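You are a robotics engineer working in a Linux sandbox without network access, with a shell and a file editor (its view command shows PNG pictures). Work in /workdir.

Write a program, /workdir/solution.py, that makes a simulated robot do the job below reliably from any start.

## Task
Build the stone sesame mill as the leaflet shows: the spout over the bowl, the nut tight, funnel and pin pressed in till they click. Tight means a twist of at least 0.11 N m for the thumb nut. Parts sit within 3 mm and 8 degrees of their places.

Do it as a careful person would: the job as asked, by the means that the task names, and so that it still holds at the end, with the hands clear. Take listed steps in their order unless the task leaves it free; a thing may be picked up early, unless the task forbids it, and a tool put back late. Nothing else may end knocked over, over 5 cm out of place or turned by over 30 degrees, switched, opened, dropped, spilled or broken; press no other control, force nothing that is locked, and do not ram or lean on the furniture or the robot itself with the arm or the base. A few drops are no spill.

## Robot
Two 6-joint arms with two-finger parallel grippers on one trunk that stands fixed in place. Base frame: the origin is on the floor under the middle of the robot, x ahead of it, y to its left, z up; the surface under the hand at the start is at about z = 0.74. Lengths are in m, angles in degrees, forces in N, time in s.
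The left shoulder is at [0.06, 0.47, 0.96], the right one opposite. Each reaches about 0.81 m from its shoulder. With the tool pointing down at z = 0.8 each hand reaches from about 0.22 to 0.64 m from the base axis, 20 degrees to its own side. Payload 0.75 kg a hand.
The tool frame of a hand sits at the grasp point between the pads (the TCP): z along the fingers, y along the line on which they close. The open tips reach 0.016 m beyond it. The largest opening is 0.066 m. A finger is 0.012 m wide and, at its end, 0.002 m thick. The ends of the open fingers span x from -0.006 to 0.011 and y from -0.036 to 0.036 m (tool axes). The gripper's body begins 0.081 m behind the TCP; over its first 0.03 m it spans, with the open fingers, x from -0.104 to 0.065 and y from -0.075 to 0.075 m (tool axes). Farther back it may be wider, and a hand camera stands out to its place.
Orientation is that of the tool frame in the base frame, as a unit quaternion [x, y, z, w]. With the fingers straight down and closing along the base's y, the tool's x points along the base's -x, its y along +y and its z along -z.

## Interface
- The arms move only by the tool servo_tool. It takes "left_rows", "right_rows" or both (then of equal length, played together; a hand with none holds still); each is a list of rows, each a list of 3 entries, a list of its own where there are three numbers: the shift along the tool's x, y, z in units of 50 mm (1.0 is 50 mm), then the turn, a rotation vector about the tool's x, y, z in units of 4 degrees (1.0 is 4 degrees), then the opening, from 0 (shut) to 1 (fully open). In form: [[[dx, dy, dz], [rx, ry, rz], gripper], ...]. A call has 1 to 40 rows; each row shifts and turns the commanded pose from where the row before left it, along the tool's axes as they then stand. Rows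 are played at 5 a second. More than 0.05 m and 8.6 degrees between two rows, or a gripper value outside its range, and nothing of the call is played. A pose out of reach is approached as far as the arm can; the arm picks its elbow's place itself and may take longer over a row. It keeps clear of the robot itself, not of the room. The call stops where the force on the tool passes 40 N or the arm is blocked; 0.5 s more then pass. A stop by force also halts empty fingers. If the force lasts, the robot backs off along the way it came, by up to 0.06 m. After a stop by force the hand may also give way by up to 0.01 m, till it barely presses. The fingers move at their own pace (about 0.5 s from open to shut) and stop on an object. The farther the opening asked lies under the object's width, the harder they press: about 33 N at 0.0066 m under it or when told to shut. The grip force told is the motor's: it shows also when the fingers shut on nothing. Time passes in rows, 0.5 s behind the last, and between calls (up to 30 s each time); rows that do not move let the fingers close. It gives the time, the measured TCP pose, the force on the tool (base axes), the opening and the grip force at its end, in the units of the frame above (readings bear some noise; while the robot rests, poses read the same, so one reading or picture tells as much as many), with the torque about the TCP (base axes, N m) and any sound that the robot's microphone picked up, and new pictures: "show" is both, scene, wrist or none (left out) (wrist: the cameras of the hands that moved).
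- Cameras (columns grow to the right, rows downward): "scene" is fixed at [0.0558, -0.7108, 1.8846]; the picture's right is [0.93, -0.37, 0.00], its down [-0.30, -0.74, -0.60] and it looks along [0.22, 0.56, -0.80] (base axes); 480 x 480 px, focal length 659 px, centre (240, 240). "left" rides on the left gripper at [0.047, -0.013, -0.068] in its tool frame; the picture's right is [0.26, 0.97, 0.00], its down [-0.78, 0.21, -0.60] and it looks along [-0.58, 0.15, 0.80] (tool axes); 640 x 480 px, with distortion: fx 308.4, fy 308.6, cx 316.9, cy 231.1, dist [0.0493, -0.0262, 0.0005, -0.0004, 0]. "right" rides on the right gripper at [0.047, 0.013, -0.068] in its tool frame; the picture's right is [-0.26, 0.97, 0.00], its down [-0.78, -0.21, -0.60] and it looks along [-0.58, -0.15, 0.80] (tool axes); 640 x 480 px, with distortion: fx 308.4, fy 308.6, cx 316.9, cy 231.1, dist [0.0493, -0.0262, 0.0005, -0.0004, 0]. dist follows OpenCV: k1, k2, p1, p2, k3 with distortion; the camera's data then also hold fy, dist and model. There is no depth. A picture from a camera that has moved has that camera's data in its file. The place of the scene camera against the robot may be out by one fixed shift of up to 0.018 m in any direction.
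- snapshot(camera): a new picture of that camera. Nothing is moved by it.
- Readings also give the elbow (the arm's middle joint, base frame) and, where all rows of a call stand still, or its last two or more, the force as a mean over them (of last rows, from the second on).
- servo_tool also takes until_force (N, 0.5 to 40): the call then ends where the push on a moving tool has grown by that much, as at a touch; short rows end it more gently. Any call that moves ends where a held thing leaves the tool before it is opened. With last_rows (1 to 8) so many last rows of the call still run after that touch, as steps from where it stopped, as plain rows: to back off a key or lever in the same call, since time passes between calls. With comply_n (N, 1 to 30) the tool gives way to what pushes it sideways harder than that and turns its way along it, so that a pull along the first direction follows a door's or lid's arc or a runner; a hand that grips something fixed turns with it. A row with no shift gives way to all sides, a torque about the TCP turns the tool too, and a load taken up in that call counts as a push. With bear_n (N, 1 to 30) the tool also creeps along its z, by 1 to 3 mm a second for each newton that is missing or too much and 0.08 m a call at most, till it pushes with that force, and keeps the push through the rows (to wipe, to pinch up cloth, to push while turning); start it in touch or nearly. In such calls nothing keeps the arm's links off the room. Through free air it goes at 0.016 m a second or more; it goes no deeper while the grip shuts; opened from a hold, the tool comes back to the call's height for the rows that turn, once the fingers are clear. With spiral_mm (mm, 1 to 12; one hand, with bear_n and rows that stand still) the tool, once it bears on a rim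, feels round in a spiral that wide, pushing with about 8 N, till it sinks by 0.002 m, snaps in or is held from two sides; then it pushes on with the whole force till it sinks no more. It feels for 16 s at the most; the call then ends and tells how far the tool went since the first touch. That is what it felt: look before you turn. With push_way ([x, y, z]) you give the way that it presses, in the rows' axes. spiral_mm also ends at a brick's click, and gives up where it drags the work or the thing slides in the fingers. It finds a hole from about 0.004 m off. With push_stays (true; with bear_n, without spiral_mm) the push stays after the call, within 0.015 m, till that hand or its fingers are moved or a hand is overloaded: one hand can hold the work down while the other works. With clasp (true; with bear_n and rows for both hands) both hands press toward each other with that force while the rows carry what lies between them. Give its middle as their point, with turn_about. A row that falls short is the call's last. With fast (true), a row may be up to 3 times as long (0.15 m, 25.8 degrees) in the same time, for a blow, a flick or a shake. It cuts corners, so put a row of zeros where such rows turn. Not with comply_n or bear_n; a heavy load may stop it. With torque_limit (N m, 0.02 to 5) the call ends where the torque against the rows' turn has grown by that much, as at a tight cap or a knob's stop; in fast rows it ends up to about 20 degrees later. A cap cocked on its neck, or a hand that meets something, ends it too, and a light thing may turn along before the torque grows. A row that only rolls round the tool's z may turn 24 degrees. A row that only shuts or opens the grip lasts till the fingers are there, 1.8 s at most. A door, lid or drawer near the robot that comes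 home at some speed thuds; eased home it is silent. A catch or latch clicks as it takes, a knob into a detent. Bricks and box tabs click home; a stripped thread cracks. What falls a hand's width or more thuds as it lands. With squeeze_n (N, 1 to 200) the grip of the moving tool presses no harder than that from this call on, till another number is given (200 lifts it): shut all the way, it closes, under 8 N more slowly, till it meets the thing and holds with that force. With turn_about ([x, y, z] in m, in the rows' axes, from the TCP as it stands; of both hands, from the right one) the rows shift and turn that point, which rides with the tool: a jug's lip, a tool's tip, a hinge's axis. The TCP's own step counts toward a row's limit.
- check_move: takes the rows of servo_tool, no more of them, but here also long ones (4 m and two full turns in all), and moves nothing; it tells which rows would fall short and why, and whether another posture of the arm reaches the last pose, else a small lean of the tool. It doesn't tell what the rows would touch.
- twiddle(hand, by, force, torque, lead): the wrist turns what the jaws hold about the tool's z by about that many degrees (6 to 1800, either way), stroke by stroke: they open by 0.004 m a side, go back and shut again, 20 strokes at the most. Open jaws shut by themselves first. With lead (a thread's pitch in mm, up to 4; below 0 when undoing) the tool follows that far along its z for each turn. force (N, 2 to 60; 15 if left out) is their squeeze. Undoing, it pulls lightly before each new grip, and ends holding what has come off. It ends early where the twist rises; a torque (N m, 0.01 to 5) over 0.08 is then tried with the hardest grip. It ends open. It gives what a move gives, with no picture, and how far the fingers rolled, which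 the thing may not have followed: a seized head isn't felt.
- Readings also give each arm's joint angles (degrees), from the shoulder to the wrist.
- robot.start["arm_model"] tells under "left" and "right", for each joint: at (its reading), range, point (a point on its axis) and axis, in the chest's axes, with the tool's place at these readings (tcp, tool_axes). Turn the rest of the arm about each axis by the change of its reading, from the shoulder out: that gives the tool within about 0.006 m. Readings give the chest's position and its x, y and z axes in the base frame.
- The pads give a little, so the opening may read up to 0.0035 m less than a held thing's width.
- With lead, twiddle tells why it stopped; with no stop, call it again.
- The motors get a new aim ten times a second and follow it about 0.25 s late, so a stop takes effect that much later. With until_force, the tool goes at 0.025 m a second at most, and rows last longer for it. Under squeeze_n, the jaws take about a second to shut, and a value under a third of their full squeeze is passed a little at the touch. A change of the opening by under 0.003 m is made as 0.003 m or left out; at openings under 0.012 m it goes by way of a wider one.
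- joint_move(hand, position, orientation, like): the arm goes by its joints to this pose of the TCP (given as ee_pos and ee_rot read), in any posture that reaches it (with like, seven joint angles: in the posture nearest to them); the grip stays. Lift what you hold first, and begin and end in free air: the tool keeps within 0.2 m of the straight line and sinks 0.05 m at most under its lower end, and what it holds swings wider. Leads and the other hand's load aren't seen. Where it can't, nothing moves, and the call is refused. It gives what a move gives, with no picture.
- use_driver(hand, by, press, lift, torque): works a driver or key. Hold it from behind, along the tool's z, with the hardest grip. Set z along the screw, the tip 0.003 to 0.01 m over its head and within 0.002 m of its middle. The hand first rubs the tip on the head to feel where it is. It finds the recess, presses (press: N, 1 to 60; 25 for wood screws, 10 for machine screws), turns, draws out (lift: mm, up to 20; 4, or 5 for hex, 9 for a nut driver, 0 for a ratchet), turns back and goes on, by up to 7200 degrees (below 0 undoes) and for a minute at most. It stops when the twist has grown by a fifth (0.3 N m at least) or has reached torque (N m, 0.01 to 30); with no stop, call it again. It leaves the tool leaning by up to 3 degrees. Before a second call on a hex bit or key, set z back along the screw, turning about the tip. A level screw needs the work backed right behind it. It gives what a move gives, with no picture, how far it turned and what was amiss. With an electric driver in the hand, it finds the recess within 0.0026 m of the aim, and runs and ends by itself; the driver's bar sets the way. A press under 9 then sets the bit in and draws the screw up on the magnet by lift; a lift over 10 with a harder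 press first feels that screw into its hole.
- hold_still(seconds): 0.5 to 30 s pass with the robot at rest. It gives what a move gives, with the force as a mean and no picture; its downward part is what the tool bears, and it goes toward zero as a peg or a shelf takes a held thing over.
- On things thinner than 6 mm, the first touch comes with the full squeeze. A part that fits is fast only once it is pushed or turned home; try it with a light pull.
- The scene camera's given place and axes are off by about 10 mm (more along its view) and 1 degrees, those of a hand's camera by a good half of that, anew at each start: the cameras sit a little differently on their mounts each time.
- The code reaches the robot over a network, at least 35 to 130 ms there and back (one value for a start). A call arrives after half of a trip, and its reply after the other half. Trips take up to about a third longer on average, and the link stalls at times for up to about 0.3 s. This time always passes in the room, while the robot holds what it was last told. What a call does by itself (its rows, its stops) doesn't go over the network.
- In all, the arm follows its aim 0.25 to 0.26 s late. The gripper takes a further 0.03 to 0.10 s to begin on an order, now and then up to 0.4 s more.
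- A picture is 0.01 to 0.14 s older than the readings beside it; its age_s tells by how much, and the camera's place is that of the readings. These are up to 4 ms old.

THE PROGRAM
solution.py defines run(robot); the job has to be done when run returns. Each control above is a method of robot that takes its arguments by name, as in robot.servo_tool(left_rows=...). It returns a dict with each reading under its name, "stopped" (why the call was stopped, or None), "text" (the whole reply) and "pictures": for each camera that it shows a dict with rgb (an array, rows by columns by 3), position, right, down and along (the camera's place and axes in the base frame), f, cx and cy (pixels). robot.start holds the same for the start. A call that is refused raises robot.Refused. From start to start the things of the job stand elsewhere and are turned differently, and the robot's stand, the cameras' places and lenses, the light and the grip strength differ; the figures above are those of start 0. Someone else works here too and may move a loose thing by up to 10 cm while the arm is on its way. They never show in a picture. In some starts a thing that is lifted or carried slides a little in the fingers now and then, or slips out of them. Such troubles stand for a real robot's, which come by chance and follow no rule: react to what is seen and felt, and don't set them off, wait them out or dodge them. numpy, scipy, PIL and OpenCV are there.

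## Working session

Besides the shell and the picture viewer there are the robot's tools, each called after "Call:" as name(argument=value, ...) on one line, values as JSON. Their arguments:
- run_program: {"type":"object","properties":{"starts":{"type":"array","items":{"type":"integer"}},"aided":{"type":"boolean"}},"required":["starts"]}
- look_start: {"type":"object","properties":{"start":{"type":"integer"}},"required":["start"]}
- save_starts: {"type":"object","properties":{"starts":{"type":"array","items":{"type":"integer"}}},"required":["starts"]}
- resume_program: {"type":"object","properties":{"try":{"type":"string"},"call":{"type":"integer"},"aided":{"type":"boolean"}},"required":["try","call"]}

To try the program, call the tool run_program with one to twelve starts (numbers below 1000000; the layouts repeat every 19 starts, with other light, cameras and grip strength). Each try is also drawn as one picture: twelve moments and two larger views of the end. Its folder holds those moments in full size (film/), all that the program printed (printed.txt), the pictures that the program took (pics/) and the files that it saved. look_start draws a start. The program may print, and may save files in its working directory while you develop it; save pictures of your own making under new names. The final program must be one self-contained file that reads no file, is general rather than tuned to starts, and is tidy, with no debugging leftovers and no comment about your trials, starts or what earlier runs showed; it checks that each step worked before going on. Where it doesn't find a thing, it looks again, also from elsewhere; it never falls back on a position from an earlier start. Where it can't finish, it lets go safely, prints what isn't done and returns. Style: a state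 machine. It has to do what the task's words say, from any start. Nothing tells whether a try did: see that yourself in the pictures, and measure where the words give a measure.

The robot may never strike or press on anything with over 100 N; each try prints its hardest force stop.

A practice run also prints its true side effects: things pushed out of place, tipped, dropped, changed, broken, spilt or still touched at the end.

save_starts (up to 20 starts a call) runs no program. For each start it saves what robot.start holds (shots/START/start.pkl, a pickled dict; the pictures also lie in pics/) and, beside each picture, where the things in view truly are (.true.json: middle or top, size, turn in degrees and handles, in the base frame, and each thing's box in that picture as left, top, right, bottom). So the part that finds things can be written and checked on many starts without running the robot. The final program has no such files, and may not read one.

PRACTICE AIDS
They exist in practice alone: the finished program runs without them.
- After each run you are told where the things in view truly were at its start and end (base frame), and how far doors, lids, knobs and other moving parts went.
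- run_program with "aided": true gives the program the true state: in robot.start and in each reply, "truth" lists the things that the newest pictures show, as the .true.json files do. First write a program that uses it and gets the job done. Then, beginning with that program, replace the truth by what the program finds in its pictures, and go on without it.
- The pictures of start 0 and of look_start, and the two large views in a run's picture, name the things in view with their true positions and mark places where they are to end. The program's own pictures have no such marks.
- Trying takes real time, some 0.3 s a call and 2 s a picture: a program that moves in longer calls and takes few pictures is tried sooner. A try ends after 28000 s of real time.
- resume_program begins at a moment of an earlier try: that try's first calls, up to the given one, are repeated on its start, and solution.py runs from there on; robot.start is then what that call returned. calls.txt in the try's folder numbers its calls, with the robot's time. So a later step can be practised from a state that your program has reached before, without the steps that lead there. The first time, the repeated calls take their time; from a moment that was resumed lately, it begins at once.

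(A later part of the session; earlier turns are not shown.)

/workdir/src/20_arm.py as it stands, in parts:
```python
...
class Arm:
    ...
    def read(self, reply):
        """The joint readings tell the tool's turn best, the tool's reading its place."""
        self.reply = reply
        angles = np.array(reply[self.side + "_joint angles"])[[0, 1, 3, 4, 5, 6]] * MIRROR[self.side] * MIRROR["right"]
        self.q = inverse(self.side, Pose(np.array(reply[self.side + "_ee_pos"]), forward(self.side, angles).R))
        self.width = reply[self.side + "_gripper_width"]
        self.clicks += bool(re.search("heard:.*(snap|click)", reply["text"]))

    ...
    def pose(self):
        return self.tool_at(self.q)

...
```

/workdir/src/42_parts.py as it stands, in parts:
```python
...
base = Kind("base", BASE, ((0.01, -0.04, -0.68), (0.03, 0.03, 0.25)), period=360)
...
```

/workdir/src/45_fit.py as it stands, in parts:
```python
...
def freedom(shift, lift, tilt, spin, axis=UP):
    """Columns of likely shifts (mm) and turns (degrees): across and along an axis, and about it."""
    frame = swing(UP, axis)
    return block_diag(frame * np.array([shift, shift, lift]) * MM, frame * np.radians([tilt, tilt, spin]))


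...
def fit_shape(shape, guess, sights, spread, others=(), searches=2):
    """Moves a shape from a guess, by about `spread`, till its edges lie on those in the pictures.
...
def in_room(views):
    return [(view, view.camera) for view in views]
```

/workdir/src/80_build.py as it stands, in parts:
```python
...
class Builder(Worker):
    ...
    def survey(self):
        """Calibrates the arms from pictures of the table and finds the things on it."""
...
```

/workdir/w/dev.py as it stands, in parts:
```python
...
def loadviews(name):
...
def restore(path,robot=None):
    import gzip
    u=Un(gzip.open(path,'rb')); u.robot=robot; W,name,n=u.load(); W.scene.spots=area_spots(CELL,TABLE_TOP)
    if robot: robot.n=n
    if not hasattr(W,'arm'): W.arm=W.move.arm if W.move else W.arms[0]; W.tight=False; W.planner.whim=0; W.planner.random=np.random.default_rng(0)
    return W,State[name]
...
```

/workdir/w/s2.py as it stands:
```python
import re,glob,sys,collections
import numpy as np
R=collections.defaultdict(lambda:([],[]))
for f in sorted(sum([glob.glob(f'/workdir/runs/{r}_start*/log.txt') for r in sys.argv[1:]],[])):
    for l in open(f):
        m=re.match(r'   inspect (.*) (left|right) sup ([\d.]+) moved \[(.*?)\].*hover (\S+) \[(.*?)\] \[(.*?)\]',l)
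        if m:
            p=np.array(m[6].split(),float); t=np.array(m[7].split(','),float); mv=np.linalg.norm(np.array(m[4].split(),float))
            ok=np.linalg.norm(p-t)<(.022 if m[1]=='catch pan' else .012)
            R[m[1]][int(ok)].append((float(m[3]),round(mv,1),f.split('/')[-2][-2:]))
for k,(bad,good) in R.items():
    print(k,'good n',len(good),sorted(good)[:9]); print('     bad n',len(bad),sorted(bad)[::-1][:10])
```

```bash
cd /workdir; for s in 50 57 58 59 60 62; do echo == $s; awk '/^PUSH|^PRESS/{f=1} /^RELEASE|^VERIFY|^RECOVER/{f=0} f' runs/033_start$s/log.txt | cut -c1-190 | head -42; done
```

```text
== 50
PRESS funnel n 611 t 1228
   pressing left lean 50 [-30.  32.  91. -64.  32.  90.]
   refit funnel sup 0.55 n 112 moved [-0.5  1.2  0.8] [-0. -0.  0.]
      down 14 lag [ 2.6 -2.1 -0.7] dq [ 0.03  0.65 -0.78 -0.19  0.22  0.18] F [3.0, 0.1, 4.2] M [0.04, 0.14, -0.23] w 14.3 n 615
      down 0 lag [ 1.2 -1.3  0. ] dq [ 0.01  0.31 -0.45 -0.02  0.23 -0.06] F [1.2, -0.2, 4.5] M [0.05, 0.13, -0.2] w 14.3 n 616
      down 14 lag [ 0.4 -0.4  0.2] dq [ 0.03  0.07 -0.05 -0.38  0.02  0.47] F [0.9, -0.7, 5.0] M [0.03, 0.14, -0.23] w 14.3 n 618
      down 0 lag [ 0.9 -0.1  0.7] dq [ 0.04  0.05 -0.23  0.23  0.06 -0.25] F [0.8, 0.5, 4.6] M [0.04, 0.13, -0.25] w 14.3 n 619
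      push 4 sunk -0.5 lag [ 0.5  0.9 -1.5] dq [ 0.04  0.12 -0.04  0.5  -0.15 -0.42] F [2.1, -1.4, 6.5] M [-0.14, 0.14, -0.12] w 14.7 n 621
      push 8 sunk 1.5 lag [ 0.1  1.6 -1. ] dq [ 0.08 -0.04  0.08  0.62 -0.07 -0.54] F [-3.2, 1.6, 11.5] M [-0.05, -0.01, 0.19] w 14.3 n 622
   call 623 servo_tool ['heard: snap']
      push 11 sunk 2.5 lag [ 0.3  0.7 -0.6] dq [ 0.04 -0.01  0.17 -0.3  -0.21  0.56] F [-1.6, 0.6, 15.4] M [-0.16, 0.25, -0.16] w 14.3 n 623
PUSH handle pin n 657 t 1296
      push 4 sunk 0.2 lag [ 0.6  0.2 -1.8] dq [-0.14  0.09 -0.   -0.18 -0.44  0.03] F [5.8, 12.0, -2.5] M [0.09, -0.3, -0.24] w 8.8 n 658
      push 8 sunk 2.0 lag [ 1.3  0.7 -1.6] dq [-0.13  0.12 -0.4   0.56 -0.7  -0.38] F [-2.0, -5.2, 12.3] M [-0.05, -0.02, 0.13] w 8.8 n 659
   call 660 servo_tool ['heard: snap']
      push 11 sunk 3.5 lag [ 1.5  0.4 -4.9] dq [-0.25  0.28 -0.23  0.27 -1.08 -0.02] F [-1.1, -2.1, 11.8] M [0.05, -0.41, -0.16] w 8.8 n 660
      pushed h -0.4 lag [ 1.5  0.4 -4.9] dq [-0.25  0.28 -0.23  0.27 -1.08 -0.02] F [-1.1, -2.1, 11.8] M [0.05, -0.41, -0.16] w 8.8 n 660
   in hand sup 0.25/0.22 [36.8 -0.2 16.7] moved [-0.3 -0.1  0.2] [-0.  -0.3  0.2] wide [-0.1 -0.3  0. ] [0.1 2.7 0.2] w 8.8
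   swivelled sup 0.30 [-12.8  -0.9 -31.8] [ 0.  57.8  0.1]
TROUBLE the handle pin has slid in the fingers
== 57
PRESS funnel n 634 t 1217
   pressing left lean 50 [-31.  55.  50. -49.  64.  88.]
   refit funnel sup 0.49 n 58 moved [-0.5  0.8  0.7] [-0. -0. -0.]
      down 14 lag [0.1 1.1 0. ] dq [ 0.04 -0.26  0.39  0.18 -0.24 -0.18] F [1.2, -0.7, 4.2] M [0.16, 0.15, -0.25] w 15.1 n 637
      down 0 lag [ 0.1  1.8 -0.5] dq [ 0.06 -0.36  0.62  0.23 -0.37 -0.26] F [1.6, -1.1, 4.3] M [0.18, 0.13, -0.25] w 15.1 n 638
      down 14 lag [ 0.5  0.4 -0.3] dq [ 0.08 -0.    0.16 -0.24 -0.12  0.38] F [3.4, -1.4, 4.2] M [0.18, 0.13, -0.23] w 15.1 n 640
      down 0 lag [-0.1  0.8  0.4] dq [ 0.07 -0.28  0.52 -0.24 -0.28  0.5 ] F [-0.6, 0.9, 3.6] M [0.12, 0.07, -0.23] w 15.1 n 641
      push 4 sunk 0.8 lag [ 0.3  0.8 -1.3] dq [ 0.09  0.21 -0.2   0.13  0.26 -0.41] F [-0.6, 0.1, 7.3] M [0.08, 0.25, -0.28] w 15.1 n 643
      push 8 sunk 2.1 lag [ 0.5  0.9 -0.4] dq [ 0.14  0.04  0.09 -0.23  0.05 -0.05] F [10.1, -5.0, 15.5] M [0.16, 0.23, -0.24] w 15.1 n 644
      push 11 sunk 2.5 lag [ 0.8  1.7 -0.6] dq [ 0.22 -0.04  0.27 -0.27 -0.04  0.02] F [0.4, 0.7, 16.2] M [-0.08, 0.08, 0.14] w 15.1 n 645
   call 646 servo_tool ['heard: snap']
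      push 14 sunk 3.1 lag [ 0.9  1.9 -0.6] dq [ 0.22  0.01  0.12 -0.08  0.09 -0.05] F [-4.2, 1.3, 19.0] M [0.04, 0.01, 0.05] w 14.8 n 646
PUSH handle pin n 712 t 1320
      push 4 sunk 0.1 lag [ 0.1  0.1 -1.7] dq [-0.07  0.05  0.27 -0.42 -0.3   0.91] F [5.0, 15.7, -2.3] M [-0.02, -0.31, -0.13] w 8.6 n 713
      push 8 sunk 1.8 lag [ 0.4  0.1 -1.6] dq [-0.15 -0.07  0.31 -0.2  -0.6   0.75] F [-0.2, -1.4, 12.3] M [0.05, -0.27, -0.24] w 8.6 n 714
   call 715 servo_tool ['heard: snap']
      push 11 sunk 3.4 lag [ 0.4  0.2 -4.6] dq [-0.22  0.09  0.41 -0.19 -0.98  0.79] F [1.5, 4.8, 14.0] M [0.07, -0.14, -0.23] w 8.6 n 715
      pushed h -0.1 lag [ 0.4  0.2 -4.6] dq [-0.22  0.09  0.41 -0.19 -0.98  0.79] F [1.5, 4.8, 14.0] M [0.07, -0.14, -0.23] w 8.6 n 715
   in hand sup 0.29/0.32 [36.1  0.4 25.3] moved [ 0.2 -0.7 -0.6] [-0.   0.2 -0. ] wide [ 0.4 -0.4 -2. ] [-0.   0.3 -0. ] w 8.6
   swivelled sup 0.32 [ 0.4 -0.4 -2. ] [-0.   0.3 -0. ]
== 58
PRESS funnel n 664 t 1323
   pressing left lean 60 [-56.  54.  58.  67.  36. -88.]
   refit funnel sup 0.69 n 102 moved [-0.8  0.6  0.5] [-0. -0.  0.]
      down 14 lag [-0.8 -0.  -0.2] dq [-0.14  0.02 -0.01  0.08  0.34 -0.07] F [-1.3, 1.1, 3.2] M [0.1, 0.12, 0.25] w 14.7 n 668
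      down 0 lag [-1.4 -1.3  0.7] dq [-0.17  0.01 -0.28 -0.67  0.24  0.68] F [0.3, -0.4, 4.3] M [0.1, 0.06, 0.3] w 14.7 n 669
      down 14 lag [-1.4 -0.9 -1.4] dq [-0.13  0.02  0.26  0.36 -0.21 -0.46] F [0.8, -0.9, 5.1] M [0.09, 0.12, 0.3] w 14.7 n 671
      down 0 lag [-1.7 -0.9  0. ] dq [-0.17 -0.12  0.25  0.23 -0.07 -0.22] F [0.1, -1.3, 4.7] M [0.13, 0.04, 0.29] w 14.7 n 672
      down 14 lag [-0.4 -0.4 -0.3] dq [ 0.01 -0.02 -0.   -0.33 -0.16  0.  ] F [0.5, -0.9, 4.8] M [0.12, 0.1, 0.3] w 14.7 n 674
      down 0 lag [ 0.3 -0.5  0.6] dq [ 0.01  0.06 -0.29 -0.44  0.07  0.96] F [-0.1, 0.2, 3.7] M [0.05, 0.08, 0.32] w 14.7 n 675
      push 4 sunk 0.5 lag [-0.1 -0.6 -1.3] dq [-0.05  0.16  0.09  0.69 -0.14 -0.88] F [1.0, -1.3, 7.4] M [-0.18, 0.09, -0.18] w 14.9 n 677
      push 8 sunk 1.8 lag [-0.6 -0.3 -0.5] dq [-0.09  0.01  0.24  0.72 -0.03 -0.97] F [4.4, -6.8, 11.8] M [0.02, 0.09, 0.2] w 14.9 n 678
   call 679 servo_tool ['heard: snap']
      push 11 sunk 2.2 lag [-1.3 -0.6 -1.3] dq [-0.13  0.05  0.16  0.21 -0.02 -0.5 ] F [2.7, -4.8, 16.2] M [0.13, -0.06, 0.3] w 14.9 n 679
PUSH handle pin n 718 t 1404
      push 4 sunk 0.0 lag [-0.4 -0.   0.2] dq [ 0.03 -0.   -0.08 -0.04  0.21  0.05] F [-3.1, -3.6, -3.6] M [0.34, -0.25, -0.03] w 8.6 n 719
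      push 8 sunk -0.2 lag [-1.2 -1.1 -0.4] dq [ 0.    0.08 -0.21 -0.03  0.76  0.01] F [0.6, -0.5, 1.5] M [0.29, -0.31, 0.04] w 8.6 n 720
      push 11 sunk 0.4 lag [-2.5 -2.6 -1.2] dq [-0.02 -0.18  0.38 -0.06  0.64  0.1 ] F [12.8, 10.5, 11.0] M [-0.12, 0.05, -0.02] w 8.6 n 721
      push 14 sunk 1.6 lag [-3.3 -3.5 -5.1] dq [-0.05  0.03  0.68 -0.05  0.52  0.07] F [5.8, 5.0, 17.7] M [-0.07, 0.17, -0.02] w 8.6 n 722
      push 17 sunk 6.8 lag [-3.7 -4.  -7. ] dq [-0.11  0.34  0.39  0.13  1.    0.13] F [-3.3, -3.0, 14.9] M [0.29, -0.43, -0.01] w 8.6 n 723
      pushed h -7.6 lag [-3.7 -4.  -7. ] dq [-0.11  0.34  0.39  0.13  1.    0.13] F [-3.3, -3.0, 14.9] M [0.29, -0.43, -0.01] w 8.6 n 723
   in hand sup 0.13/0.21 [13.7  0.1 41.8] moved [-0.5 -1.6  0.2] [ 0.3 -0.7 -0.1] wide [-1.6 -1.7  1.2] [-1.  -8.9 -0.7] w 8.6
   swivelled sup 0.30 [-22.6  -0.   -5.8] [ -0.3 -51.8   0.4]
TROUBLE the handle pin has slid in the fingers
PRESS handle pin n 1183 t 2122
   pressing right lean 50 [ 32.  41.  82.  64.  28. -87.]
   refit runner stone sup 0.59 n 85 moved [ 0.4  1.  -0.8] [-0.  0.  0.]
      down 14 lag [ 1.  -0.4  4.2] dq [-0.04 -0.42  0.04  0.1  -0.18  0.04] F [1.5, -0.2, 3.8] M [-0.09, 0.1, 0.28] w 30.1 n 1186
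      down 0 lag [-0.2 -1.   1.1] dq [ 0.04 -0.36  0.56  0.88 -0.58 -0.72] F [-0.9, -0.3, 4.6] M [-0.04, 0.09, 0.26] w 30.1 n 1187
TROUBLE the fingers missed the handle pin
== 59
PRESS funnel n 778 t 1487
   pressing left lean 50 [-30.  40.  78. -60.  29.  71.]
   refit funnel sup 0.44 n 109 moved [-1.3  1.3  0.9] [-0. -0.  0.]
      down 14 lag [-0.7 -0.   7.8] dq [-0.02 -0.83  0.04  0.26  0.21 -0.09] F [0.5, -0.1, 5.2] M [0.09, 0.2, -0.37] w 15.2 n 781
      down 0 lag [-0.3 -0.7  2.3] dq [ 0.01 -0.2   0.14 -0.99 -0.02  1.17] F [1.6, -0.3, 4.9] M [0.1, 0.17, -0.3] w 15.2 n 782
      down 14 lag [1.5 1.5 0.9] dq [ 0.15 -0.03 -0.24  0.8   0.15 -0.88] F [0.4, -0.2, 4.4] M [0.12, 0.17, -0.3] w 15.2 n 784
      down 0 lag [0.6 1.7 0.9] dq [ 0.13 -0.17 -0.01  0.75  0.11 -0.89] F [1.6, 0.5, 5.6] M [0.1, 0.15, -0.29] w 15.2 n 785
      down 14 lag [0.6 0.2 0.1] dq [ 0.04 -0.02  0.15 -0.6  -0.3   0.58] F [1.6, 0.1, 4.9] M [0.1, 0.15, -0.32] w 15.2 n 787
      down 0 lag [ 0.4 -0.2 -0.8] dq [ 0.06  0.16  0.04 -0.84 -0.06  0.85] F [-0.3, 0.3, 3.4] M [0.06, 0.2, -0.33] w 15.2 n 788
      push 4 sunk 0.5 lag [ 0.9  1.  -0.5] dq [ 0.05  0.04 -0.06  0.51 -0.15 -0.32] F [-2.1, 0.9, 8.5] M [0.1, -0.05, -0.04] w 15.2 n 790
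      push 8 sunk 1.0 lag [ 0.8  0.8 -0.3] dq [ 0.04 -0.01  0.14 -0.23 -0.35  0.76] F [5.3, -2.0, 12.6] M [0.14, 0.05, -0.23] w 15.2 n 791
   call 792 servo_tool ['heard: snap']
      push 11 sunk 1.3 lag [ 0.5  2.4 -1.4] dq [ 0.12 -0.06  0.19  0.74 -0.19 -0.36] F [0.6, -0.7, 13.5] M [0.0, -0.24, 0.3] w 15.0 n 792
PUSH handle pin n 832 t 1557
      push 4 sunk 0.2 lag [ 0.6  0.4 -1.4] dq [-0.12  0.1  -0.08 -0.2  -0.42  0.14] F [7.9, 9.1, -2.2] M [0.13, -0.46, -0.2] w 8.8 n 833
      push 8 sunk 1.6 lag [ 0.8 -0.1 -1.4] dq [-0.19 -0.07  0.05 -0.04 -0.73  0.28] F [0.1, 1.5, 11.8] M [0.13, -0.34, -0.15] w 8.8 n 834
   call 835 servo_tool ['heard: snap']
      push 11 sunk 3.0 lag [ 1.1  0.2 -4.2] dq [-0.31  0.07  0.08 -0.26 -1.21  0.35] F [-2.9, -2.6, 13.2] M [0.13, -0.3, -0.2] w 8.8 n 835
      pushed h 0.3 lag [ 1.1  0.2 -4.2] dq [-0.31  0.07  0.08 -0.26 -1.21  0.35] F [-2.9, -2.6, 13.2] M [0.13, -0.3, -0.2] w 8.8 n 835
   in hand sup 0.27/0.24 [38.   0.2 17.5] moved [-0.   0.3 -0.3] [-0.   0.9 -0.1] wide [-1.1  0.2  2.4] [-0.1 -2.   0.3] w 8.8
   swivelled sup 0.48 [-26.8  -0.4  33.8] [  0.6 -65.3  -0.2]
TROUBLE the handle pin has slid in the fingers
== 60
PRESS funnel n 536 t 1090
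   pressing left lean 0 [-49.  48.  50.   2.  80. 152.]
   refit funnel sup 0.31 n 72 moved [ 0.7 -0.4  1.2] [ 0. -0.  0.]
      down 14 lag [-2.  -3.2 -1.9] dq [-0.48  0.23 -0.03  0.22 -0.29 -0.38] F [1.0, -1.4, 4.2] M [0.2, 0.23, 0.02] w 14.6 n 540
      down 0 lag [-1.1 -1.5 -0.9] dq [-0.28 -0.03  0.23  0.22 -0.39 -0.28] F [1.3, -1.8, 4.2] M [0.23, 0.21, 0.02] w 14.6 n 541
      down 14 lag [-0.5  0.3  0.2] dq [-0.02  0.12 -0.26  0.02  0.44  0.18] F [1.1, -1.8, 4.1] M [0.17, 0.26, 0.0] w 14.6 n 543
      down 0 lag [ 0.8 -0.4  0.2] dq [ 0.03  0.45 -0.83  0.02  0.68  0.24] F [0.3, -1.3, 4.7] M [0.18, 0.31, 0.04] w 14.6 n 544
      push 4 sunk 1.8 lag [-0.  -0.6 -1.4] dq [-0.01  0.08  0.14 -0.08 -0.31 -0.  ] F [-2.3, 3.6, 7.5] M [-0.27, -0.11, 0.0] w 14.2 n 546
      push 8 sunk 3.2 lag [ 0.2 -0.7 -0.5] dq [-0.01 -0.07  0.23 -0.08 -0.45  0.  ] F [1.6, -2.2, 14.7] M [0.01, -0.03, -0.01] w 14.0 n 547
      push 11 sunk 3.7 lag [-0.1 -0.6 -0.1] dq [-0.02 -0.07  0.14 -0.08 -0.26 -0.11] F [0.6, 0.3, 16.8] M [0.08, -0.02, 0.0] w 14.0 n 548
   call 549 servo_tool ['heard: snap']
      push 14 sunk 3.8 lag [-0.2  0.  -1.5] dq [ 0.01 -0.13  0.53 -0.08 -0.59  0.02] F [5.7, -7.3, 22.8] M [0.35, 0.2, -0.03] w 13.6 n 549
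PUSH handle pin n 585 t 1173
      push 4 sunk 0.2 lag [ 1.8  0.4 -1.8] dq [-0.3   0.06 -0.15 -0.13 -0.81  0.07] F [4.3, 8.5, -4.4] M [0.13, -0.42, -0.11] w 8.6 n 586
      push 8 sunk 2.0 lag [ 2.2  0.2 -2.1] dq [-0.32  0.09 -0.22  0.01 -0.84  0.31] F [-3.5, -8.2, 14.1] M [-0.12, 0.06, 0.16] w 8.6 n 587
   call 588 servo_tool ['heard: snap']
      push 11 sunk 4.1 lag [ 2.8  0.4 -3.5] dq [-0.47 -0.04 -0.19  0.1  -1.64  0.04] F [-2.2, -3.6, 14.7] M [0.08, -0.46, -0.26] w 8.6 n 588
      pushed h 0.6 lag [ 2.8  0.4 -3.5] dq [-0.47 -0.04 -0.19  0.1  -1.64  0.04] F [-2.2, -3.6, 14.7] M [0.08, -0.46, -0.26] w 8.6 n 588
   in hand sup 0.16/0.23 [37.5 -0.1 16.9] moved [ 0.2 -0.3 -0.2] [ 0.   0.7 -0.4] wide [-4.3 -0.1 -1.9] [-0.   4.6  0. ] w 8.6
   swivelled sup 0.47 [-35.7  -0.8  26.4] [  0.4 -80.2   0.1]
TROUBLE the handle pin has slid in the fingers
== 62
PRESS funnel n 564 t 1167
   pressing left lean 50 [-26.  36.  84. -63.  29.  82.]
   refit funnel sup 0.47 n 81 moved [-0.6  1.1  1.1] [ 0. -0.  0.]
      down 14 lag [-0.1 -0.2  2.6] dq [-0.04 -0.28  0.04 -0.07 -0.05  0.06] F [1.1, -0.4, 4.0] M [0.08, 0.16, -0.25] w 14.8 n 567
      down 0 lag [ 0.5  0.1 -0.2] dq [ 0.05  0.05  0.07 -0.57 -0.13  0.64] F [-0.4, 0.2, 4.1] M [-0.13, 0.23, -0.21] w 14.8 n 568
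      push 4 sunk -1.0 lag [ 0.5  2.  -1.7] dq [ 0.09 -0.01  0.25  0.19 -0.35 -0.05] F [-0.6, 0.7, 6.0] M [0.04, 0.04, -0.16] w 14.8 n 570
      push 8 sunk 1.7 lag [ 0.8  2.4 -0.7] dq [ 0.07 -0.18  0.39  0.11 -0.65 -0.1 ] F [4.4, -1.6, 11.9] M [0.06, 0.12, -0.24] w 14.8 n 571
   call 572 servo_tool ['heard: snap']
      push 11 sunk 2.4 lag [ 0.4  3.  -1.2] dq [ 0.18 -0.12  0.19  0.91 -0.13 -0.54] F [-4.1, 0.4, 13.7] M [0.06, -0.27, 0.31] w 14.8 n 572
PUSH handle pin n 612 t 1238
      push 4 sunk 0.1 lag [ 0.1  0.6 -1.9] dq [-0.06  0.07 -0.08 -0.02 -0.56  0.24] F [7.6, 14.2, -3.9] M [0.25, -0.33, -0.25] w 8.7 n 613
      push 8 sunk 2.0 lag [ 0.8  0.7 -1.8] dq [-0.14 -0.06 -0.14  0.22 -1.09  0.24] F [-3.5, -6.5, 12.3] M [0.04, -0.16, -0.1] w 8.7 n 614
   call 615 servo_tool ['heard: snap']
      push 11 sunk 3.8 lag [ 1.1  0.8 -4. ] dq [-0.26 -0.04 -0.07  0.01 -1.65  0.28] F [-2.3, -1.9, 14.4] M [0.19, -0.24, -0.28] w 8.7 n 615
      pushed h 0.2 lag [ 1.1  0.8 -4. ] dq [-0.26 -0.04 -0.07  0.01 -1.65  0.28] F [-2.3, -1.9, 14.4] M [0.19, -0.24, -0.28] w 8.7 n 615
   in hand sup 0.53/0.60 [-29.7  -0.   13.1] moved [ 1.4 -0.2 -0.4] [-0.   0.9 -0.3] wide [1.9 0.1 0.1] [-0.1  3.9 -0.1] w 8.7
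```

```bash
cd /workdir; cat src/35_calib.py | sed -n 60,114p; cat > w/t16.py <<'E'
exec(open('/workdir/w/L.py').read())
for f in sorted(glob.glob('runs/03[03]_start*/survey.pkl')):
    arms,V,D=loadviews(f); close=V[18:]
    ck=sorted(glob.glob(f[:-10]+'ck/*_CHOOSE_.pkl'),key=lambda s:int(s.split('/')[-1].split('_')[0]))[0]
    W,_=restore(ck); pose=W.scene.poses[base]
    fits=[fit_shape(base.shape,pose,in_room([v]),freedom(1,1,.2,.5),(),1) for v in close]
    print(f[5:16],[round(x.support,2) for x in fits],[round(1e3*np.linalg.norm(x.pose.p-pose.p),1) for x in fits])
E
OMP_NUM_THREADS=1 python w/t16.py | sed 's/np.float64//g'; python w/s2.py 030 033
```

```text
    Returns the median miss in pixels and the places of the surface marks.
    """
    cameras = [view.camera for view in views]
    points, seen = [], []
    for track in feature_tracks(views, gate):
        point = triangulate(cameras, track)
        if point is not None and all(0.06 < cameras[i].local(point)[2] < 2.0 for i, _ in track):
            seen += [(i, len(points), *ray) for i, ray in track]
            points.append(point)
    if len(points) < 60:
        return np.inf, np.zeros((0, 3))
    points, seen = np.array(points), np.array(seen)
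    shot, mark, rays = seen[:, 0].astype(int), seen[:, 1].astype(int), seen[:, 2:]
    count, focal = len(views), views[0].K[0, 0]
    spread = np.r_[ERROR_SPREAD, ERROR_SPREAD, np.tile(VIEW_SPREAD, count)]
    state = np.r_[arms[0].errors, arms[1].errors, np.zeros(6 * count)]
    for step in range(22 if gate > 2 else 10):
        places, axes, chain = [], [], np.zeros((6 * count, len(state)))
        for i, view in enumerate(views):
            first = 15 * arms.index(view.arm)
            errors, own = state[first:first + 15], state[30 + 6 * i:36 + 6 * i]
            camera, *nudged = [view.arm.tool_at(view.q, e) @ view.arm.camera_mount(e)
                               for e in np.vstack([errors, errors + 0.01 * np.eye(15)])]
            chain[6 * i:6 * i + 6, first:first + 15] = np.array(
                [np.r_[n.p - camera.p, np.radians(turn_of(n.R @ camera.R.T))] for n in nudged]).T / 0.01
            chain[6 * i:6 * i + 6, 30 + 6 * i:36 + 6 * i] = np.eye(6)
            places.append(camera.p + own[:3])
            axes.append(turn(np.degrees(own[3:])) @ camera.R)
        offset, axes = points[mark] - np.array(places)[shot], np.array(axes)[shot]
        local = np.einsum("nji,nj->ni", axes, offset)
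        depth = np.maximum(local[:, 2:], 0.03)
        miss = (local[:, :2] / depth - rays) * focal
        slope = np.concatenate([np.broadcast_to(np.eye(2), (len(miss), 2, 2)), -(local[:, :2] / depth)[..., None]], 2)
        by_point = focal / depth[..., None] * slope @ axes.transpose(0, 2, 1)
        by_view = np.concatenate([-by_point, np.cross(offset[:, None], by_point) * -1], 2)
        weight = 1 / (1 + (miss ** 2).sum(1) / max(0.5, 3 * gate * 0.7 ** step) ** 2) / 0.5 ** 2
        point_block, view_block = np.tile(np.eye(3), (len(points), 1, 1)), np.zeros((count, 6, 6))
        point_pull, view_pull = np.zeros((len(points), 3)), np.zeros((count, 6))
        mixed = np.zeros((count, len(points), 6, 3))
        np.add.at(point_block, mark, np.einsum("n,nki,nkj->nij", weight, by_point, by_point))
        np.add.at(view_block, shot, np.einsum("n,nki,nkj->nij", weight, by_view, by_view))
        np.add.at(point_pull, mark, np.einsum("n,nki,nk->ni", weight, by_point, miss))
        np.add.at(view_pull, shot, np.einsum("n,nki,nk->ni", weight, by_view, miss))
        mixed[shot, mark] = np.einsum("n,nki,nkj->nij", weight, by_view, by_point)
        point_inverse = np.linalg.inv(point_block)
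        flat, reduced = [m.transpose(0, 2, 1, 3).reshape(6 * count, -1) for m in (mixed, mixed @ point_inverse)]
        normal = chain.T @ (block_diag(*view_block) - reduced @ flat.T) @ chain + np.diag(spread ** -2)
        pull = chain.T @ (view_pull.ravel() - reduced @ point_pull.ravel()) + state / spread ** 2
        change = -np.linalg.solve(normal, pull)
        state = state + change
        points -= np.einsum("nij,nj->ni", point_inverse, point_pull + (flat.T @ chain @ change).reshape(-1, 3))
    arms[0].errors, arms[1].errors = state[:15], state[15:30]
    return np.median(np.linalg.norm(miss, axis=1)), points


030_start38 [(0.51), (0.46), (0.53), (0.53), (0.44), (0.53)] [(0.6), (0.4), (0.4), (0.2), (0.4), (0.3)]
030_start39 [(0.53), (0.46), (0.51), (0.57), (0.48), (0.49)] [(0.9), (0.7), (0.2), (0.2), (0.7), (0.4)]
030_start40 [(0.55), (0.42), (0.53), (0.57), (0.5), (0.61)] [(0.5), (0.5), (0.4), (0.7), (0.2), (0.2)]
030_start41 [(0.52), (0.43), (0.4), (0.55), (0.49), (0.57)] [(0.2), (0.9), (0.2), (0.4), (0.7), (0.1)]
030_start42 [(0.55), (0.53), (0.53), (0.51), (0.43), (0.54)] [(0.4), (0.3), (0.1), (0.7), (0.4), (0.3)]
030_start43 [(0.05), (0.08), (0.04), (0.1), (0.1), (0.09)] [(0.5), (0.6), (0.3), (0.4), (0.8), (0.4)]
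030_start44 [(0.46), (0.45), (0.49), (0.49), (0.49), (0.5)] [(0.3), (0.2), (0.1), (0.7), (0.2), (0.1)]
030_start45 [(0.54), (0.52), (0.52), (0.47), (0.46), (0.53)] [(0.6), (0.2), (0.2), (0.4), (0.2), (0.3)]
030_start46 [(0.55), (0.46), (0.54), (0.55), (0.49), (0.56)] [(0.2), (0.2), (0.1), (0.1), (0.4), (0.1)]
030_start47 [(0.55), (0.44), (0.52), (0.46), (0.49), (0.53)] [(0.7), (0.2), (0.2), (0.4), (0.3), (0.2)]
030_start48 [(0.5), (0.44), (0.49), (0.56), (0.39), (0.53)] [(0.5), (0.2), (0.3), (0.4), (0.7), (0.6)]
030_start49 [(0.55), (0.5), (0.49), (0.52), (0.49), (0.53)] [(0.3), (0.3), (0.3), (0.4), (0.8), (0.4)]
033_start50 [(0.55), (0.48), (0.52), (0.46), (0.42), (0.57)] [(0.4), (0.2), (0.4), (0.4), (0.2), (0.1)]
033_start51 [(0.48), (0.48), (0.52), (0.43), (0.4), (0.53)] [(0.3), (0.6), (0.7), (0.5), (0.9), (0.7)]
033_start52 [(0.04), (0.09), (0.07), (0.07), (0.06), (0.06)] [(0.4), (0.7), (0.9), (0.9), (1.7), (0.6)]
033_start53 [(0.46), (0.41), (0.44), (0.53), (0.46), (0.52)] [(0.8), (0.3), (0.2), (0.4), (0.8), (0.2)]
033_start54 [(0.5), (0.48), (0.44), (0.39), (0.38), (0.51)] [(0.5), (0.2), (0.3), (0.5), (0.0), (0.5)]
033_start55 [(0.52), (0.55), (0.57), (0.58), (0.5), (0.55)] [(0.6), (0.1), (0.1), (0.6), (0.3), (0.3)]
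033_start56 [(0.14), (0.08), (0.1), (0.1), (0.13), (0.09)] [(1.8), (1.0), (0.4), (0.3), (0.6), (0.2)]
033_start57 [(0.48), (0.42), (0.47), (0.48), (0.45), (0.53)] [(0.5), (0.4), (0.2), (0.4), (0.2), (0.3)]
033_start58 [(0.6), (0.45), (0.55), (0.56), (0.42), (0.56)] [(0.4), (0.6), (0.3), (0.6), (0.7), (0.2)]
033_start59 [(0.54), (0.46), (0.53), (0.46), (0.44), (0.5)] [(0.5), (0.4), (0.5), (0.4), (0.2), (0.1)]
033_start60 [(0.63), (0.49), (0.57), (0.36), (0.33), (0.45)] [(0.2), (0.4), (0.1), (0.2), (0.3), (0.4)]
033_start62 [(0.46), (0.5), (0.48), (0.46), (0.42), (0.51)] [(0.2), (0.1), (0.2), (0.1), (0.7), (1.0)]
bowl good n 28 [(0.36, np.float64(0.7), '43'), (0.36, np.float64(0.9), '41'), (0.38, np.float64(0.2), '43'), (0.41, np.float64(0.6), '60'), (0.45, np.float64(0.5), '57'), (0.48, np.float64(0.6), '53'), (0.48, np.float64(0.7), '44'), (0.48, np.float64(0.7), '62'), (0.5, np.float64(1.2), '54')]
     bad n 12 [(0.65, np.float64(0.2), '52'), (0.62, np.float64(0.6), '52'), (0.62, np.float64(0.4), '52'), (0.62, np.float64(0.3), '52'), (0.62, np.float64(0.2), '52'), (0.61, np.float64(0.2), '52'), (0.6, np.float64(0.2), '52'), (0.59, np.float64(0.3), '52'), (0.43, np.float64(1.3), '56'), (0.04, np.float64(23.8), '41')]
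catch pan good n 25 [(0.42, np.float64(1.2), '59'), (0.44, np.float64(0.9), '53'), (0.45, np.float64(1.8), '39'), (0.46, np.float64(0.7), '45'), (0.46, np.float64(47.2), '59'), (0.47, np.float64(0.2), '59'), (0.48, np.float64(0.5), '60'), (0.48, np.float64(1.4), '58'), (0.49, np.float64(0.1), '54')]
     bad n 0 []
furrowed stone good n 30 [(0.35, np.float64(0.4), '47'), (0.37, np.float64(0.4), '54'), (0.37, np.float64(0.5), '60'), (0.37, np.float64(19.9), '42'), (0.38, np.float64(0.7), '39'), (0.38, np.float64(1.8), '42'), (0.4, np.float64(0.6), '59'), (0.4, np.float64(1.3), '62'), (0.41, np.float64(0.5), '51')]
     bad n 0 []
runner stone good n 22 [(0.34, np.float64(0.3), '60'), (0.4, np.float64(0.3), '38'), (0.41, np.float64(0.5), '54'), (0.42, np.float64(0.5), '49'), (0.42, np.float64(0.9), '59'), (0.44, np.float64(0.1), '57'), (0.44, np.float64(0.3), '51'), (0.44, np.float64(1.0), '45'), (0.44, np.float64(1.2), '62')]
     bad n 0 []
brass collar good n 24 [(0.41, np.float64(6.1), '53'), (0.42, np.float64(2.7), '43'), (0.44, np.float64(0.5), '62'), (0.44, np.float64(1.7), '41'), (0.48, np.float64(0.9), '54'), (0.48, np.float64(1.0), '44'), (0.49, np.float64(2.3), '57'), (0.5, np.float64(0.6), '46'), (0.5, np.float64(0.9), '48')]
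     bad n 0 []
thumb nut good n 27 [(0.3, np.float64(0.4), '53'), (0.32, np.float64(0.5), '53'), (0.37, np.float64(0.6), '44'), (0.37, np.float64(1.1), '41'), (0.37, np.float64(1.4), '60'), (0.39, np.float64(0.5), '46'), (0.39, np.float64(1.3), '50'), (0.4, np.float64(0.4), '47'), (0.4, np.float64(0.6), '59')]
     bad n 17 [(0.23, np.float64(1.9), '53'), (0.21, np.float64(10.2), '53'), (0.2, np.float64(2.1), '53'), (0.19, np.float64(8.6), '53'), (0.17, np.float64(4.7), '53'), (0.17, np.float64(3.7), '53'), (0.17, np.float64(3.2), '53'), (0.16, np.float64(13.9), '53'), (0.16, np.float64(2.9), '53'), (0.15, np.float64(6.1), '53')]
funnel good n 50 [(0.34, np.float64(0.5), '50'), (0.35, np.float64(2.5), '57'), (0.36, np.float64(1.3), '57'), (0.39, np.float64(0.2), '51'), (0.39, np.float64(0.5), '45'), (0.39, np.float64(1.1), '43'), (0.4, np.float64(1.0), '38'), (0.41, np.float64(1.7), '47'), (0.42, np.float64(0.9), '51')]
     bad n 6 [(0.48, np.float64(9.5), '54'), (0.24, np.float64(2.3), '54'), (0.21, np.float64(14.2), '54'), (0.15, np.float64(4.9), '50'), (0.14, np.float64(8.0), '57'), (0.14, np.float64(2.7), '50')]
handle pin good n 25 [(0.13, np.float64(2.6), '58'), (0.32, np.float64(10.0), '44'), (0.37, np.float64(8.7), '44'), (0.45, np.float64(1.4), '57'), (0.49, np.float64(4.2), '38'), (0.51, np.float64(3.2), '38'), (0.51, np.float64(8.4), '39'), (0.52, np.float64(1.3), '50'), (0.53, np.float64(3.1), '57')]
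     bad n 87 [(0.58, np.float64(135.6), '58'), (0.34, np.float64(2.0), '50'), (0.33, np.float64(5.5), '58'), (0.33, np.float64(1.1), '50'), (0.32, np.float64(5.0), '50'), (0.32, np.float64(2.9), '43'), (0.31, np.float64(2.8), '43'), (0.3, np.float64(2.8), '50'), (0.3, np.float64(0.9), '43'), (0.29, np.float64(12.5), '43')]
wooden grip good n 17 [(0.39, np.float64(0.4), '57'), (0.49, np.float64(0.5), '59'), (0.5, np.float64(0.8), '42'), (0.52, np.float64(0.9), '46'), (0.54, np.float64(0.5), '62'), (0.55, np.float64(0.5), '41'), (0.55, np.float64(0.9), '38'), (0.55, np.float64(1.9), '59'), (0.56, np.float64(0.4), '59')]
     bad n 1 [(0.25, np.float64(15.1), '59')]
```

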